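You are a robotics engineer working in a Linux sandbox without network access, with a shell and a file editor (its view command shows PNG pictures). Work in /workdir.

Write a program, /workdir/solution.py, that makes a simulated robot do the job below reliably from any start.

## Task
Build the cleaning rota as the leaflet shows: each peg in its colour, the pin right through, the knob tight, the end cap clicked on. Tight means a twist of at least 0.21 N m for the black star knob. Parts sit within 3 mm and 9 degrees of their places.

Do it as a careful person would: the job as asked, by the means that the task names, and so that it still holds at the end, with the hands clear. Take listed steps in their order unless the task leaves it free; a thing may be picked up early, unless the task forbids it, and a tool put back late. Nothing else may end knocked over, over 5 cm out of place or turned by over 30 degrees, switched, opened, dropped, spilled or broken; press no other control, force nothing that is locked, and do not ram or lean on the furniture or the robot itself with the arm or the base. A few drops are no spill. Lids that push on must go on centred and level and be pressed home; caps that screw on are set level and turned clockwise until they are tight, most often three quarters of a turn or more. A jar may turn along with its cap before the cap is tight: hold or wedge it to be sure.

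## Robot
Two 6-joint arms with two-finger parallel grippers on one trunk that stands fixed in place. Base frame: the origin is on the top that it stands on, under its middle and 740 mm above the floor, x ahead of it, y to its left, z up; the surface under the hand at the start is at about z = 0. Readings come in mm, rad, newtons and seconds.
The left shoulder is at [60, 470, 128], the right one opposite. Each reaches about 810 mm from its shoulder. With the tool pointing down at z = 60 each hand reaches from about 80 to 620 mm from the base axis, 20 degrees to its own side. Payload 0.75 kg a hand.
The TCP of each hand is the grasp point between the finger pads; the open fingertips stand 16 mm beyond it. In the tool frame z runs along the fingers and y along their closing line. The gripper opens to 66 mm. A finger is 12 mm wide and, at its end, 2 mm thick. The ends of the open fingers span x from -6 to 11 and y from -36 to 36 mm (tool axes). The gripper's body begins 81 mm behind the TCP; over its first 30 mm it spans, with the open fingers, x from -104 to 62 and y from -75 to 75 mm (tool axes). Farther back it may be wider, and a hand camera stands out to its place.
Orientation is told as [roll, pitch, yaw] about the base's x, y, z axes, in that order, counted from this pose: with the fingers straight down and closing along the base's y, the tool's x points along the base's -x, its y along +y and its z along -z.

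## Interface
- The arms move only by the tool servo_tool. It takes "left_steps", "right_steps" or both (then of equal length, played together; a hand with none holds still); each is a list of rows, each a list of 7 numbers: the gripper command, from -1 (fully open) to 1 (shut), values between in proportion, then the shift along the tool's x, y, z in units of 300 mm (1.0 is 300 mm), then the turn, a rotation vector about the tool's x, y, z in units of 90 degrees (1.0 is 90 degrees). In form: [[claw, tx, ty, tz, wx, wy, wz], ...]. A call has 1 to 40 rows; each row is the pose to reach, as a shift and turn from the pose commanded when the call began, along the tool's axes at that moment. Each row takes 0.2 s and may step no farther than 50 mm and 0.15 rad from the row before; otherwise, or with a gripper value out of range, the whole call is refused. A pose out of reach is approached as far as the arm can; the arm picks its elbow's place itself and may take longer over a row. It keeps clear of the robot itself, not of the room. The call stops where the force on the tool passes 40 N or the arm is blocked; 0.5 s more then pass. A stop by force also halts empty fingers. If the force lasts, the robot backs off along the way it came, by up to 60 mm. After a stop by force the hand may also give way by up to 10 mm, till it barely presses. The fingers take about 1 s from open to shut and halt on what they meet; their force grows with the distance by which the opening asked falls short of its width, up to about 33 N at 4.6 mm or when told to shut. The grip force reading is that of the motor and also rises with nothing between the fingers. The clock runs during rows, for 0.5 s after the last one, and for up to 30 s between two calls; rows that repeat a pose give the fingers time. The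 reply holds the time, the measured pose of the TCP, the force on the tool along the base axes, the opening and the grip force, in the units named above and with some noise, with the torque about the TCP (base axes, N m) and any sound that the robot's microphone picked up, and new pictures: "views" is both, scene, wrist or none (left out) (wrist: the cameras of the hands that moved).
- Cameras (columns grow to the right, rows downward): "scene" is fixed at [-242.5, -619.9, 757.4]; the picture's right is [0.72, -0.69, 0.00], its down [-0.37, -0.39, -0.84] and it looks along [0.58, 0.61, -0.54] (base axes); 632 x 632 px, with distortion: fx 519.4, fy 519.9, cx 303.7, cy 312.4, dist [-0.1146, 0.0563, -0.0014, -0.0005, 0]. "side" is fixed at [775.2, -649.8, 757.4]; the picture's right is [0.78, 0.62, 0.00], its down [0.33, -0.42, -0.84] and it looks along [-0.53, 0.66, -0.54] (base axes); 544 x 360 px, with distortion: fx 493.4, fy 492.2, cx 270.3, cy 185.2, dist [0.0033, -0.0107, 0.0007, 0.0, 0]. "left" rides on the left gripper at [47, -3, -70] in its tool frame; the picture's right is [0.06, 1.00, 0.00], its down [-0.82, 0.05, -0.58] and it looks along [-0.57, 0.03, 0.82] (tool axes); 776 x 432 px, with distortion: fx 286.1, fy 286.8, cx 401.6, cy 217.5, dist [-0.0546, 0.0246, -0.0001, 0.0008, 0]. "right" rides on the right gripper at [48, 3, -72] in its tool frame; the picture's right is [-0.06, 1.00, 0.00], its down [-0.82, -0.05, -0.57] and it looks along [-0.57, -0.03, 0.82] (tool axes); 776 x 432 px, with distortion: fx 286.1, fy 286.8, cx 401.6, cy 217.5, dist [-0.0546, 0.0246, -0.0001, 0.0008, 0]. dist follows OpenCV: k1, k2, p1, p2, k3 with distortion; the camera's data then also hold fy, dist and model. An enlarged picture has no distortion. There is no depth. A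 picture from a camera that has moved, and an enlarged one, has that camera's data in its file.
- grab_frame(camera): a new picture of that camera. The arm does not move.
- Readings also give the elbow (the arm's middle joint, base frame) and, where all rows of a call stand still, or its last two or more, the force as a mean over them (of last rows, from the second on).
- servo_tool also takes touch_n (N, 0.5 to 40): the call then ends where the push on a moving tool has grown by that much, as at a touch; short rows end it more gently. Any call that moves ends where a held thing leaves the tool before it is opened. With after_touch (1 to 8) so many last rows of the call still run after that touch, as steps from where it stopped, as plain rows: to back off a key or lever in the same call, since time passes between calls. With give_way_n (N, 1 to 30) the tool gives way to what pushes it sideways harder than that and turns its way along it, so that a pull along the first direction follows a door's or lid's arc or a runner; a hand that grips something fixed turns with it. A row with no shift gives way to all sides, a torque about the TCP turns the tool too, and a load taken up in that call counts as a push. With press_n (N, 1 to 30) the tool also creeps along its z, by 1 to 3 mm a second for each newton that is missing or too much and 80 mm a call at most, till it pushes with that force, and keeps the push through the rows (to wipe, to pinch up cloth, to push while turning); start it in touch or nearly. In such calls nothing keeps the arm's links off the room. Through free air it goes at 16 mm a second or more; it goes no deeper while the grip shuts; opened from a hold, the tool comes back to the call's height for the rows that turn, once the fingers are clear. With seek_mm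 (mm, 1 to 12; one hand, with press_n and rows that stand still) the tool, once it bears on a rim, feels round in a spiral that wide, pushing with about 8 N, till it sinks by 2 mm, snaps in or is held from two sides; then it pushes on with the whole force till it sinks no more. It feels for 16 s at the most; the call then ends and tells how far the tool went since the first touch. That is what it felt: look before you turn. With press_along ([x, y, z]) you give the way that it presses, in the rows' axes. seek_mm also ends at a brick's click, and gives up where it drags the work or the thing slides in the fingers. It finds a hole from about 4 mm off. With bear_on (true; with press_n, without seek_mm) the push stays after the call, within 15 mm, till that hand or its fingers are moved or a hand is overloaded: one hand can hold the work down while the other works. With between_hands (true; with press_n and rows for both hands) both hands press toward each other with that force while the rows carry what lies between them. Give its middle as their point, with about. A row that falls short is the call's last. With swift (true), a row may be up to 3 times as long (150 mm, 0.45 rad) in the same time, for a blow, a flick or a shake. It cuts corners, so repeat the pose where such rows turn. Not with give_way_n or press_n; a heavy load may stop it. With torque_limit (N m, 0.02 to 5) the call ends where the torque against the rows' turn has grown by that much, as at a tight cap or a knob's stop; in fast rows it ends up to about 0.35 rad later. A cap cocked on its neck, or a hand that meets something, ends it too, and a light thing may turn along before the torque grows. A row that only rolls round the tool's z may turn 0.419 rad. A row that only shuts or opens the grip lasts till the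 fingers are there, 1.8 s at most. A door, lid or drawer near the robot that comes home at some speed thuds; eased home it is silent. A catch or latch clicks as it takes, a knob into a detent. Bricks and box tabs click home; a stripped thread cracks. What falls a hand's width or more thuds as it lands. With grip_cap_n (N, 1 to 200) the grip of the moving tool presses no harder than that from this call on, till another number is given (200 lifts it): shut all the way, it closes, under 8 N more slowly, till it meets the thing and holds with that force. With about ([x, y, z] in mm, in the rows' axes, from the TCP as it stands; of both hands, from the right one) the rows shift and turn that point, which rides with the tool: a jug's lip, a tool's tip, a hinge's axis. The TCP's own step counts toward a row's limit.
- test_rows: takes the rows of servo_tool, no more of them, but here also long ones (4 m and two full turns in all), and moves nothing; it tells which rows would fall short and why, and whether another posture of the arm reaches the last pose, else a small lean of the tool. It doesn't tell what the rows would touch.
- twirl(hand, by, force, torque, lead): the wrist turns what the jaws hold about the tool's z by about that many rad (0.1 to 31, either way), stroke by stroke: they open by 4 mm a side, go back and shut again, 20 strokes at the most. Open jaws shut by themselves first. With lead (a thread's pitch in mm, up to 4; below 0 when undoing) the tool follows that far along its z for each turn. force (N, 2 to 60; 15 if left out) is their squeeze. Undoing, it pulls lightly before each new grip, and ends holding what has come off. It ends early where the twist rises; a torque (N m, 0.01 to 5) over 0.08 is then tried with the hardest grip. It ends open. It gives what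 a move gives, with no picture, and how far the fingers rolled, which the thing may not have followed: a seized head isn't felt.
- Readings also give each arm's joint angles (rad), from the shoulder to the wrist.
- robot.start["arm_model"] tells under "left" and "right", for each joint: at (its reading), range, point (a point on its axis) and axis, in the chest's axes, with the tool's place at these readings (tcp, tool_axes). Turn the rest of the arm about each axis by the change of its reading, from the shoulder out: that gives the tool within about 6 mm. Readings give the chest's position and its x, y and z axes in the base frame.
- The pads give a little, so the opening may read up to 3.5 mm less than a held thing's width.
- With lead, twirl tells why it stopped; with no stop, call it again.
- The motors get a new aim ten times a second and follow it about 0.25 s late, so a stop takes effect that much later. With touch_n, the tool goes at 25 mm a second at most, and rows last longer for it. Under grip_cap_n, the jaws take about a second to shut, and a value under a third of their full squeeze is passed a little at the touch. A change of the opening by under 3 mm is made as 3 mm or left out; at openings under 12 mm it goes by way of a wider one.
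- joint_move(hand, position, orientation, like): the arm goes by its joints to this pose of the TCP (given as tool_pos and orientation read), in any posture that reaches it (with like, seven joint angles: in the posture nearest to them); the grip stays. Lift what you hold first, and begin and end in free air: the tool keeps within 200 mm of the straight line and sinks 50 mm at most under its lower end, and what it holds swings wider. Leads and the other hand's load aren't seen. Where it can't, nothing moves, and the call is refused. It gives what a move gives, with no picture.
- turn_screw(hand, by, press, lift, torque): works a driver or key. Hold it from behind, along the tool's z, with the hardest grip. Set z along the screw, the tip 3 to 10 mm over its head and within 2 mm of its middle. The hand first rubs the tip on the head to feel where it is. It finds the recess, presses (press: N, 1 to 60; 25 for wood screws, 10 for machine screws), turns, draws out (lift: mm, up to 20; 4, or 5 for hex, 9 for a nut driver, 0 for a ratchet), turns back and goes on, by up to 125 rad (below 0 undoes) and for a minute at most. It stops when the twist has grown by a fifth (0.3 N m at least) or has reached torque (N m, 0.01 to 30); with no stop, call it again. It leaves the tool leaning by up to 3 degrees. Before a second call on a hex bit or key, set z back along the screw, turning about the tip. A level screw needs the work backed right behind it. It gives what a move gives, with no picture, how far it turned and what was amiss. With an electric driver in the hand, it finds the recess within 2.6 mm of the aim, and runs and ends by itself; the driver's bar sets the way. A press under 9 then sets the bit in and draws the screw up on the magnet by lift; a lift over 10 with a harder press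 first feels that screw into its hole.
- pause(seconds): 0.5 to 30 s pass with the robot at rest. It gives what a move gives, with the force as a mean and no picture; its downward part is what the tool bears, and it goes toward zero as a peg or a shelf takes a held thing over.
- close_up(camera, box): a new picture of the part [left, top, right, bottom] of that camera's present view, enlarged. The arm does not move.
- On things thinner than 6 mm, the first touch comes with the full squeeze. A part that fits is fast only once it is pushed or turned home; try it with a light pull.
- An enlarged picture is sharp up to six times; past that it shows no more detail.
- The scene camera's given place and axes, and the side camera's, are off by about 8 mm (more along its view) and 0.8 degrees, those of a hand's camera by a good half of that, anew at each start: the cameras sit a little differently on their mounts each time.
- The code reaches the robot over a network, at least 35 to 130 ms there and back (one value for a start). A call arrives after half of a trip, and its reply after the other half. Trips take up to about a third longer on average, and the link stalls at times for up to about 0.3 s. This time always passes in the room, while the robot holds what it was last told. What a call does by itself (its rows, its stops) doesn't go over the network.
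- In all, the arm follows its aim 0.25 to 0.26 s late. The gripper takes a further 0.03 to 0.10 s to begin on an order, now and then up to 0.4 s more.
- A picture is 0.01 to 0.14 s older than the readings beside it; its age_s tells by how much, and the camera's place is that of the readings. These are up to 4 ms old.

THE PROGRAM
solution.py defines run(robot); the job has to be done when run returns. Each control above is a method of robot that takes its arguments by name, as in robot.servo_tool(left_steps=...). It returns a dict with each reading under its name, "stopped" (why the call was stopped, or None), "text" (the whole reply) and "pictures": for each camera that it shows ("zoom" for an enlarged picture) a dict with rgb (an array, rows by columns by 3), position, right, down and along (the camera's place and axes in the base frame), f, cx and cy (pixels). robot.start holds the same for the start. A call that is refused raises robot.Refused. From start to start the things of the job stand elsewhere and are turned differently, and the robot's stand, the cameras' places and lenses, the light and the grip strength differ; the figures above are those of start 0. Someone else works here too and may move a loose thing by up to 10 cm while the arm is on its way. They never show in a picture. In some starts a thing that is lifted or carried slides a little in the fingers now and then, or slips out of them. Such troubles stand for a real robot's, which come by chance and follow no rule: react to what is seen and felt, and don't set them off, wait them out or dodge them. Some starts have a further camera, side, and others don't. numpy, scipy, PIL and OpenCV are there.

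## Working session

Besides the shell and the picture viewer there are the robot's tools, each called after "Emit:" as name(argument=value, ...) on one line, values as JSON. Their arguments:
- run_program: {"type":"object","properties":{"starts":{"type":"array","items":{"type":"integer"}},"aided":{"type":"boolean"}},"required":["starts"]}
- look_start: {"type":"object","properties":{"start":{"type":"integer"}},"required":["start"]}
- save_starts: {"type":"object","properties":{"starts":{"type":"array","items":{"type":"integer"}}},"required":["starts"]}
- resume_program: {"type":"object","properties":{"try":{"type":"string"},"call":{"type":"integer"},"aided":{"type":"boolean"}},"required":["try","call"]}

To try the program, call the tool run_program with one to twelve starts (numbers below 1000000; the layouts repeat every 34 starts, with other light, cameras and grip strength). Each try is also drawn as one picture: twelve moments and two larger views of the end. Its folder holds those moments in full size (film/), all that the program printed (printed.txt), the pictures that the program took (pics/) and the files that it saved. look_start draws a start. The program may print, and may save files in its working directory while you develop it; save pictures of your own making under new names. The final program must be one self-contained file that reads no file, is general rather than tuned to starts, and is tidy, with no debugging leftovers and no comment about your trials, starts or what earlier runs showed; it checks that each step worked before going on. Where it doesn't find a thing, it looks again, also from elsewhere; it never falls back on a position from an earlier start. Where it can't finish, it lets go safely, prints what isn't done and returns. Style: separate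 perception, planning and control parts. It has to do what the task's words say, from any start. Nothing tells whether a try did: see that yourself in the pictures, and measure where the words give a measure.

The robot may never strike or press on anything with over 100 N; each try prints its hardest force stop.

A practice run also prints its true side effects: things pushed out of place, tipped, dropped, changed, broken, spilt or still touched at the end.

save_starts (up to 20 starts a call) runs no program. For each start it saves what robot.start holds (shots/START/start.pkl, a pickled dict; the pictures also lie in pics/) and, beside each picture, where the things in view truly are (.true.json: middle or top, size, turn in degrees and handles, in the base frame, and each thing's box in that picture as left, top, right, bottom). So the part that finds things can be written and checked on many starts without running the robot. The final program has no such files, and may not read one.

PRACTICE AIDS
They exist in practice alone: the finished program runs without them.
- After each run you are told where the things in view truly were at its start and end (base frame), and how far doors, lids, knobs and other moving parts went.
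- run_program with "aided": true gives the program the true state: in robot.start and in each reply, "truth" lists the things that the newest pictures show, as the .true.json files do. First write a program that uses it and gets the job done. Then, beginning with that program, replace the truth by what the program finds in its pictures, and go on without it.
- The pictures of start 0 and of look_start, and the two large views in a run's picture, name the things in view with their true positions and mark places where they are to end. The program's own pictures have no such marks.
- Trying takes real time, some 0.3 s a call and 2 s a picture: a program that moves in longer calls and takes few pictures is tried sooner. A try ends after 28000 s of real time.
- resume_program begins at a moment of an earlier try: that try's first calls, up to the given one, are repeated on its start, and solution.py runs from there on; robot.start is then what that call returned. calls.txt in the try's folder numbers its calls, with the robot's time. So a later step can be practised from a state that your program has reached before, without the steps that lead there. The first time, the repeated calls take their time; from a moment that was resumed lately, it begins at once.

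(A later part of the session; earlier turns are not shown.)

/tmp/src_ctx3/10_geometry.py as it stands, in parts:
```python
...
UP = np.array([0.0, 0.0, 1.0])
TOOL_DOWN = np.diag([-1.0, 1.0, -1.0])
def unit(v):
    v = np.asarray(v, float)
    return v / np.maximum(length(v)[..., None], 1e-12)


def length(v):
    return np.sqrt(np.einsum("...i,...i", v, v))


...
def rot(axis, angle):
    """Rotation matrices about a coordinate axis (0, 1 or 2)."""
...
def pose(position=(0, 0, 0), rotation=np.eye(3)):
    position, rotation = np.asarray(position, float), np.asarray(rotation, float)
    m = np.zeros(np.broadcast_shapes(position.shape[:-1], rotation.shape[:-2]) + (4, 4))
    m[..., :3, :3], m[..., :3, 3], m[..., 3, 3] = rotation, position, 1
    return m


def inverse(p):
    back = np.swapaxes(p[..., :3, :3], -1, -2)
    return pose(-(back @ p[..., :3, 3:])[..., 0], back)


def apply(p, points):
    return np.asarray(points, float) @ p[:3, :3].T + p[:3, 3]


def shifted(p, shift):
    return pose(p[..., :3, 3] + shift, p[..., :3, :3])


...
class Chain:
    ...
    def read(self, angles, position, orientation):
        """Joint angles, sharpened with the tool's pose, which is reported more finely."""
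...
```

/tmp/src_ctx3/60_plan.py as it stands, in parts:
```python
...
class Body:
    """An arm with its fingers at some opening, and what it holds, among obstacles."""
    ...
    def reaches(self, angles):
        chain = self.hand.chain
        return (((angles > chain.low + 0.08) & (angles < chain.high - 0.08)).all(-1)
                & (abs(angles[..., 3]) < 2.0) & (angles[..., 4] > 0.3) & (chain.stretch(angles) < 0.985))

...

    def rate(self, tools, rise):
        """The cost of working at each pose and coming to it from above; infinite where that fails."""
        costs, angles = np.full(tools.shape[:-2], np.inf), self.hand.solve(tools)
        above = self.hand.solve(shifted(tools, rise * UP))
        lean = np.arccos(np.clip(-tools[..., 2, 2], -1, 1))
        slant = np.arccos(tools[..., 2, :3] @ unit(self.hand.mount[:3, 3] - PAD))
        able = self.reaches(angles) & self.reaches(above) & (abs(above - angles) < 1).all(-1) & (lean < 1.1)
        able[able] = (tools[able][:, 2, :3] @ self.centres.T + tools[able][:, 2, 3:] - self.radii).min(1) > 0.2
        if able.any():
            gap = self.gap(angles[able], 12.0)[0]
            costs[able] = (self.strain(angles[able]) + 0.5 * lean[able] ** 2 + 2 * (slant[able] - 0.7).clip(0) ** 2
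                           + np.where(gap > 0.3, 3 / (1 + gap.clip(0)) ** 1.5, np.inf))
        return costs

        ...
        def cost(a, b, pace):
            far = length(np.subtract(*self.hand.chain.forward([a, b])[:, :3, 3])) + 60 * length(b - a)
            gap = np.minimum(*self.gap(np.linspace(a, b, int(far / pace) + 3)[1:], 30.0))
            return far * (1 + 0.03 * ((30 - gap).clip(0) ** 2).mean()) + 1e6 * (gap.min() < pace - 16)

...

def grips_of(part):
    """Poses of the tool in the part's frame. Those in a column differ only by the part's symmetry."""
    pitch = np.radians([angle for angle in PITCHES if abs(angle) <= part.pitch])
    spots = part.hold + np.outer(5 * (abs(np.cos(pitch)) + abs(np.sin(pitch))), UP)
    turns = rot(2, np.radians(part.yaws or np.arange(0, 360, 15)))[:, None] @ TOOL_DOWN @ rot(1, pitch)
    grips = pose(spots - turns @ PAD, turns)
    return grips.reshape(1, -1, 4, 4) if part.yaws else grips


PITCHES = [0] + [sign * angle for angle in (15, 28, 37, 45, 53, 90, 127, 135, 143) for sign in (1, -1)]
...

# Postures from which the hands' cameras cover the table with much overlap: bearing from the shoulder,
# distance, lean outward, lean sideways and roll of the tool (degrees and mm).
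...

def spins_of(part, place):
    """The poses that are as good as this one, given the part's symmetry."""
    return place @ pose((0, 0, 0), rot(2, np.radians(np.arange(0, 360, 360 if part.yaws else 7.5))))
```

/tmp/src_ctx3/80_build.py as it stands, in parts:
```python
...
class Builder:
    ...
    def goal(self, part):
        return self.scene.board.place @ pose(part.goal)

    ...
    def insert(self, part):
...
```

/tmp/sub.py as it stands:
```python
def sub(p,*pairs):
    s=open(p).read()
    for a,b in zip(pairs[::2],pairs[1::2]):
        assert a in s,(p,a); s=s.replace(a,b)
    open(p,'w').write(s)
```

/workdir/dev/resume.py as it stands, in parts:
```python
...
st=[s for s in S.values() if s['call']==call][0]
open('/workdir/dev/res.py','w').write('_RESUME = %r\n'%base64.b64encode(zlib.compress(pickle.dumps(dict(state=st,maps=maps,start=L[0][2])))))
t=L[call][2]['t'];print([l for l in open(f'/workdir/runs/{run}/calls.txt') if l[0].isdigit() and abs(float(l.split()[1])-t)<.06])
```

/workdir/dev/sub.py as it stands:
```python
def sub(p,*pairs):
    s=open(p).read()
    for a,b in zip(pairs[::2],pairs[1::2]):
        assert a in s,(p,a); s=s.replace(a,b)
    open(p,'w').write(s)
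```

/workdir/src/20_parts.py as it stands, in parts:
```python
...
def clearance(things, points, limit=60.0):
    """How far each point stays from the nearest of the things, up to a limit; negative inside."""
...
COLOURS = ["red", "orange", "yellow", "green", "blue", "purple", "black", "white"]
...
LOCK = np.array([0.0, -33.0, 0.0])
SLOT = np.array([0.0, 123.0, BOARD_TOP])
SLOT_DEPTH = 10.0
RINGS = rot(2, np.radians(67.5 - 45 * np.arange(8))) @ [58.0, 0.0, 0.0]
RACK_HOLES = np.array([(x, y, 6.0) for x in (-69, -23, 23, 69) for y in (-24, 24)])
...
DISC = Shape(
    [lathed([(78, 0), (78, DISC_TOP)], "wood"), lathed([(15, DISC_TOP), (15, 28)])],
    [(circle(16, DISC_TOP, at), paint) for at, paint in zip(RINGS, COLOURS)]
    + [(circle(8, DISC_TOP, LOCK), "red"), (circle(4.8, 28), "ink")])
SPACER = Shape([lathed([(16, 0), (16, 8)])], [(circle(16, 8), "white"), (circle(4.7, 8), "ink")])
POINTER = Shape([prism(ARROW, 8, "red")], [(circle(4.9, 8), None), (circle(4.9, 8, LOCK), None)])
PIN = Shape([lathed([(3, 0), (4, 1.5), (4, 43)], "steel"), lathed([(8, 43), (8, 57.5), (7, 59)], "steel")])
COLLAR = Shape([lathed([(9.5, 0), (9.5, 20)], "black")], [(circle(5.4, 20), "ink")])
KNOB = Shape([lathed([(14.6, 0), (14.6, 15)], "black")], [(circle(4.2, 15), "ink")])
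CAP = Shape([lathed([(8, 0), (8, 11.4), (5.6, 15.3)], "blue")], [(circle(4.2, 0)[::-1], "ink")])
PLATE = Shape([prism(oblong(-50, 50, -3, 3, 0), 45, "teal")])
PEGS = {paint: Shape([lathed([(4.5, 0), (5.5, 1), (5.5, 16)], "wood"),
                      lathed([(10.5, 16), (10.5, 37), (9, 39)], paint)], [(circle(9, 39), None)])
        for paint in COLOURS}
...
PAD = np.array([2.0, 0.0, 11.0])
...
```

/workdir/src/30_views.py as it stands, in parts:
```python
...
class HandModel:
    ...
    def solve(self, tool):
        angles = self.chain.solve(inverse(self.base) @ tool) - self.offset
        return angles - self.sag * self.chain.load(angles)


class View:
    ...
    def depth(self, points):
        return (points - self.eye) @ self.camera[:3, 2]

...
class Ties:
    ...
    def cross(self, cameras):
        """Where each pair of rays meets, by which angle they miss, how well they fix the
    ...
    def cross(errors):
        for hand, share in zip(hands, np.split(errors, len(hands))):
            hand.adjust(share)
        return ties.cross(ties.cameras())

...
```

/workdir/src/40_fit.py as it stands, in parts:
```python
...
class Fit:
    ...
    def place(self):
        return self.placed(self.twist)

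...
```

```bash
cd /workdir; cp -r src /tmp/src_old; cat > /tmp/e.py <<'E'
import sys; sys.path.insert(0,'/workdir/dev')
from sub import sub
s=open('src/60_plan.py').read()
a=s.index('def grips_of'); b=s.index('# Postures from which')
s=s[:a]+'''PITCHES = [0] + [sign * angle for angle in (15, 28, 37, 45, 53, 70, 87, 105, 120, 130, 137, 143) for sign in (1, -1)]
FINGER_ROOM = 9.0


@dataclasses.dataclass
class Transfer:
    """One arm takes a part with a grip and brings it to a rest, or else to its place on the board."""
    hand: HandModel
    grip: np.ndarray
    opening: float
    rest: np.ndarray
    cost: float


def grips_of(part, step, backs):
    """Poses of the tool in the part's frame, and by how much each is drawn back from the full depth.
    Those in a column differ only by the part's symmetry."""
    pitch, back = np.array([(np.radians(angle), back) for angle in PITCHES for back in backs
                            if abs(angle) <= part.pitch]).T
    spots = part.hold + np.outer(5 * (abs(np.cos(pitch)) + abs(np.sin(pitch))), UP)
    turns = rot(2, np.radians(part.yaws or np.arange(0, 360, step)))[:, None] @ TOOL_DOWN @ rot(1, pitch)
    grips = pose(spots - turns @ PAD - back[:, None] * turns[..., 2], turns)
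    return (grips.reshape(1, -1, 4, 4), np.tile(back, len(grips))) if part.yaws else (grips, back)


def levelled(part, place):
    """The same place of a round part, spun so that its x axis is level."""
    if part.yaws or abs(place[2, 2]) > 0.98:
        return place
    across = unit(np.cross(UP, place[:3, 2]))
    return pose(place[:3, 3], np.c_[across, np.cross(place[:3, 2], across), place[:3, 2]])


def free_spots(radius, hands, obstacles):
    """Roomy spots on the table: one near each arm, and some that both can reach."""
    spots = np.mgrid[40:480:15, -200:620:15, 12:13].reshape(3, -1).T.astype(float)
    room = clearance(obstacles, spots, 90.0)
    far = [abs(length((spots - hand.chain.shoulder)[:, :2]) - 380) for hand in hands]
    chosen = []
    for reach in (*far, *[np.max(far, 0)] * 4):
        merit = room - 0.5 * (reach - 120).clip(0) - 1e3 * (room < radius + 5)
        for spot in chosen:
            merit -= 1e3 * (length(spots - spot) < 70)
        if merit.max() > -200:
            chosen.append(spots[merit.argmax()] * [1, 1, 0])
    return chosen


def rests(part, hands, obstacles):
    """Free places on the table where a part can be put down to be taken anew."""
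    postures = [posture for tilt, posture in zip(part.tilts, part.postures) if tilt == 0 or 80 < tilt <= part.pitch - 45]
    return [pose(spot, rot(2, yaw)) @ posture
            for spot in free_spots(part.shape.radius, hands, obstacles) for posture in postures
            for yaw in np.radians(np.arange(0, 360, 360 if posture[2, 2] > 0.9 and not part.yaws else 30))]


def cheapest_transfer(part, goal, hands, obstacles, room, step, backs):
    """The first move of the cheapest way to bring a part to its goal, by way of two rests at most."""
    grips, back = grips_of(part, step, backs)
    bodies = [Body(hand, part.width + room, obstacles) for hand in hands]

    def rate(place, rise=45, floor=0.0, every=round(15 / step)):
        return np.array([body.rate(levelled(part, place) @ grips[::every], rise, floor) for body in bodies]) + 0.2 * back

    taking = rate(part.place, floor=min(apply(part.place, part.shape.corners)[:, 2].min(), 1.5), every=1)
    taking += 0.2 * part.setbacks * np.random.default_rng(part.setbacks).random(taking.shape)
    fitting = rate(shifted(goal, part.drop * UP), part.entry - part.drop + 25).min(1)
    ways = [(fitting, None)]
    if (taking.min(1) + fitting).min() > 1.3:
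        places = rests(part, hands, obstacles)
        resting = np.array([rate(place).min(1) for place in places]).reshape(-1, *fitting.shape)
        onward = 1 + (resting + fitting).min((1, 2))
        further = 1 + ((resting[:, None] + resting).min((2, 3)) + onward).min(1, initial=np.inf)
        ways += [(cost + rest, place) for cost, rest, place in zip(resting, np.minimum(onward, further), places)]
    costs = np.array([taking + cost[:, None] for cost, _ in ways])
    way, hand, *grip = np.unravel_index(costs.argmin(), costs.shape)
    return Transfer(hands[hand], inverse(part.place) @ levelled(part, part.place) @ grips[tuple(grip)],
                    part.width + room, ways[way][1], costs.min())


def plan_transfer(part, goal, hands, obstacles):
    """Tries roomy, deep grips first, and tight or shallow ones only for a part that is hard to get at."""
    transfer = cheapest_transfer(part, goal, hands, obstacles, FINGER_ROOM, 15, [0])
    if transfer.cost > 5:
        cramped = cheapest_transfer(part, goal, hands, obstacles, 6.0, 7.5, [0, 1.5, 3])
        transfer = cramped if cramped.cost + 0.5 < transfer.cost else transfer
    return transfer if np.isfinite(transfer.cost) else None


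def handiest(part, held, places, hand, obstacles, drop, rise):
    """Of some places for a held part, and their equals by its symmetry, the one that suits the arm best."""
    spins = pose(rotation=rot(2, np.radians(np.arange(0, 360, 360 if part.yaws else 7.5))))
    places = (np.reshape(places, (-1, 1, 4, 4)) @ spins).reshape(-1, 4, 4)
    body = Body(hand, part.width + FINGER_ROOM, obstacles)
    costs = body.rate(shifted(places, (drop + 2) * UP) @ inverse(held), rise - drop)
    return places[costs.argmin()] if np.isfinite(costs).any() else None


def above(hand, spot, roll):
    """The posture with the tool pointing straight down at a spot, and its last joint at an angle."""
    return np.r_[hand.solve(pose(spot, TOOL_DOWN))[:5], roll]


'''+s[b:]
s=s[:s.index('\n\ndef spins_of')]
open('src/60_plan.py','w').write(s)
sub('src/60_plan.py','def rate(self, tools, rise):','def rate(self, tools, rise, floor=0.0):',
 '''        able[able] = (tools[able][:, 2, :3] @ self.centres.T + tools[able][:, 2, 3:] - self.radii).min(1) > 0.2
''','''        lowest = (tools[able][:, 2, :3] @ self.centres.T + tools[able][:, 2, 3:] - self.radii).min(1)
        able[able] = lowest > floor + 0.2
''','< 0.985))','< 0.99))','        above = self.hand.solve(shifted(tools, rise * UP))','        raised = self.hand.solve(shifted(tools, rise * UP))',
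'self.reaches(above) & (abs(above - angles)','self.reaches(raised) & (abs(raised - angles)')
sub('dev/t23.py','T.place','T.rest')
E
python3 /tmp/e.py; cat > src/25_kit.py <<'E'


SEATS = {"rack": RACK_HOLES, "stand": [8 * UP], "block": [5.5 * UP]}
TIGHT = 0.21


@dataclasses.dataclass(eq=False)
class Part(Thing):
    name: str
    shape: Shape
    tilts: tuple = (0,)                 # attitudes that it may be found in, in degrees from upright
    holder: str = None                  # the holder that is made for it
    goal: tuple = (0, 0, 0)             # its built place, on the board
    entry: float = 0.0                  # how far above that place it begins to engage
    drop: float = 0.0                   # how far above that place it is let go
    guides: tuple = (("board", 0),)     # what it has to be in line with, at heights above that place
    width: float = 0.0                  # between the fingers
    hold: tuple = (0, 0, 0)             # the lowest point that the fingertips reach
    pitch: int = 30                     # by how many degrees the fingers may point off its axis
    yaws: tuple = ()                    # the closing directions that suit it, unless it is round
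    place: np.ndarray = None
    built: bool = False                 # it sits on the board
    done: bool = False                  # and is fastened, if it has to be
    setbacks: int = 0
    refuted: tuple = ()                 # spots where a closer look did not show it

    @property
    def postures(self):
        return [self.shape.resting(tilt) for tilt in self.tilts]

    @property
    def is_peg(self):
        return self.holder == "rack"

    @property
    def on_post(self):
        return not any(self.goal[:2])

    def doubts(self, spot):
        return sum(length(spot - refuted) < 12 for refuted in self.refuted)


def make_parts():
    """The parts in the leaflet's order."""
    pegs = [Part(paint + " peg", PEGS[paint], (0, 90, 180), "rack", ring + 22 * UP, entry=16, drop=17.5,
                 guides=(("disc", 0),), width=21, hold=21 * UP, pitch=180) for paint, ring in zip(COLOURS, RINGS)]
    return [
        Part("spacer", SPACER, goal=18 * UP, entry=92, drop=14, width=32, hold=1.2 * UP),
        Part("disc", DISC, goal=26 * UP, entry=84, drop=1, width=30, hold=14 * UP, pitch=15,
             yaws=tuple(range(0, 360, 15))),
        Part("pointer", POINTER, goal=54 * UP, entry=56, drop=1, width=22, hold=(0, -16, 1.2), yaws=(90, -90)),
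        Part("pin", PIN, (84.5, 180, 38, 60), "block", LOCK + 19 * UP, entry=43, drop=3,
             guides=(("board", 8), ("disc", 14), ("disc", 23), ("pointer", 33)), width=16, hold=44.5 * UP, pitch=137),
        *pegs,
        Part("collar", COLLAR, (0, 90), goal=62 * UP, entry=48, drop=4, width=19, hold=4 * UP, pitch=137),
        Part("knob", KNOB, (0, 90), goal=82 * UP, entry=28, drop=8, width=29.5, hold=2.5 * UP, pitch=60),
        Part("cap", CAP, (0, 90, 180), goal=101.5 * UP, entry=8.5, drop=1.5, width=16, hold=2 * UP, pitch=143),
        Part("plate", PLATE, (0, 90), "stand", SLOT, entry=SLOT_DEPTH, drop=1,
             width=6, hold=27 * UP, pitch=45, yaws=(0, 180))]
E
cd dev; time python3 t23.py 0 1 2 3 4 5 8 16 17 19 26 27
```

```text
675 305.87441867537734 299.9089361789675 199.71306917675668 0.1960686844080181 [-3.05 -1.82  0.03 -3.05 -1.83 -3.05] [3.05 1.22 3.11 3.05 2.2  3.05] [[ -0.01 341.68]
 [  0.   470.  ]
 [ -1.   239.96]]
0 2s pin R-87(2.5) L53(1.3) | gre L15(0.4)
1 4s poi L15(0.4) | pin L45(1.7) | blu L137(4.7) L53(1.5) | whi L-15(0.5) | col L28(0.7)
2 6s spa R28(0.7) | pin R53(1.4) | red R37(0.9) | ora R-15(0.6) | gre R-15(0.4) | blu R0(1.6) L0(0.2) | pur L-15(0.3) | bla L28(0.8) | whi R87(2.6) L53(1.4) | kno R28(0.7) | pla R0(1.4) L0(0.2)
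3 4s pin L-87(4.1) L53(1.2) | gre L15(0.4) | whi L37(0.8)
4 3s spa L-15(0.3) | pin R37(0.9) | red L-15(0.3) | ora L-15(0.7) | yel L-15(0.4) | gre R28(0.8) | blu L-28(1.2) | pur L-15(0.5) | bla R-105(2.6) L53(1.2) | whi L-15(0.3) | col L15(0.3) | pla L37(1.0)
5 3s pin R-87(2.5) L53(1.2) | red L-15(0.4) | gre L15(0.3) | blu L-15(0.5) | pur L53(1.3) | col R0(1.4) L0(0.2) | pla L-15(0.3)
8 6s poi L15(0.5) | pin R120(3.4) L53(1.2) | yel L87(2.5) L53(1.3) | whi L-15(0.4)
16 6s spa R-15(0.5) | pin R53(1.8) | red R-45(1.6) | ora R-15(0.4) | gre R-15(0.3) | blu R-87(2.9) L53(1.7) | pur L28(0.9) | bla L28(0.7) | whi R37(0.8) | kno L-15(0.4) | pla R37(1.1)
17 6s poi L15(0.5) | pin R-87(2.8) L53(1.2) | ora L-15(0.4) | yel L53(1.3) | gre L28(0.7) | blu L28(0.8) | whi R0(1.3) L0(0.2) | col R0(1.4) L0(0.2) | pla L-15(0.3)
19 8s spa L28(0.8) | pin R-87(2.5) L53(1.3) | red R53(1.5) | ora L28(0.7) | yel L15(0.4) | gre R-15(0.7) | blu R87(3.0) L53(1.8) | pur L53(1.3) | bla L-15(0.5) | whi R0(1.3) L0(0.2) | col R37(1.0) | pla L37(0.9)
26 3s spa L-15(0.4) | pin R53(2.1) | red L-15(0.3) | ora L-15(0.7) | yel L-15(0.4) | gre L28(0.8) | blu L37(1.0) | bla L-15(0.4) | whi R37(1.2) | col R45(1.4) | kno L-15(0.3) | pla L37(0.8)
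27 2s pin R-28(0.8) | red R28(0.7) | ora R-15(0.5) | gre R-15(0.4) | blu L37(1.2) | pur L-15(0.5) | whi R37(0.9) | col R28(0.7) | pla L37(1.0)
real	0m53.881s
user	1m28.648s
sys	0m1.717s
```

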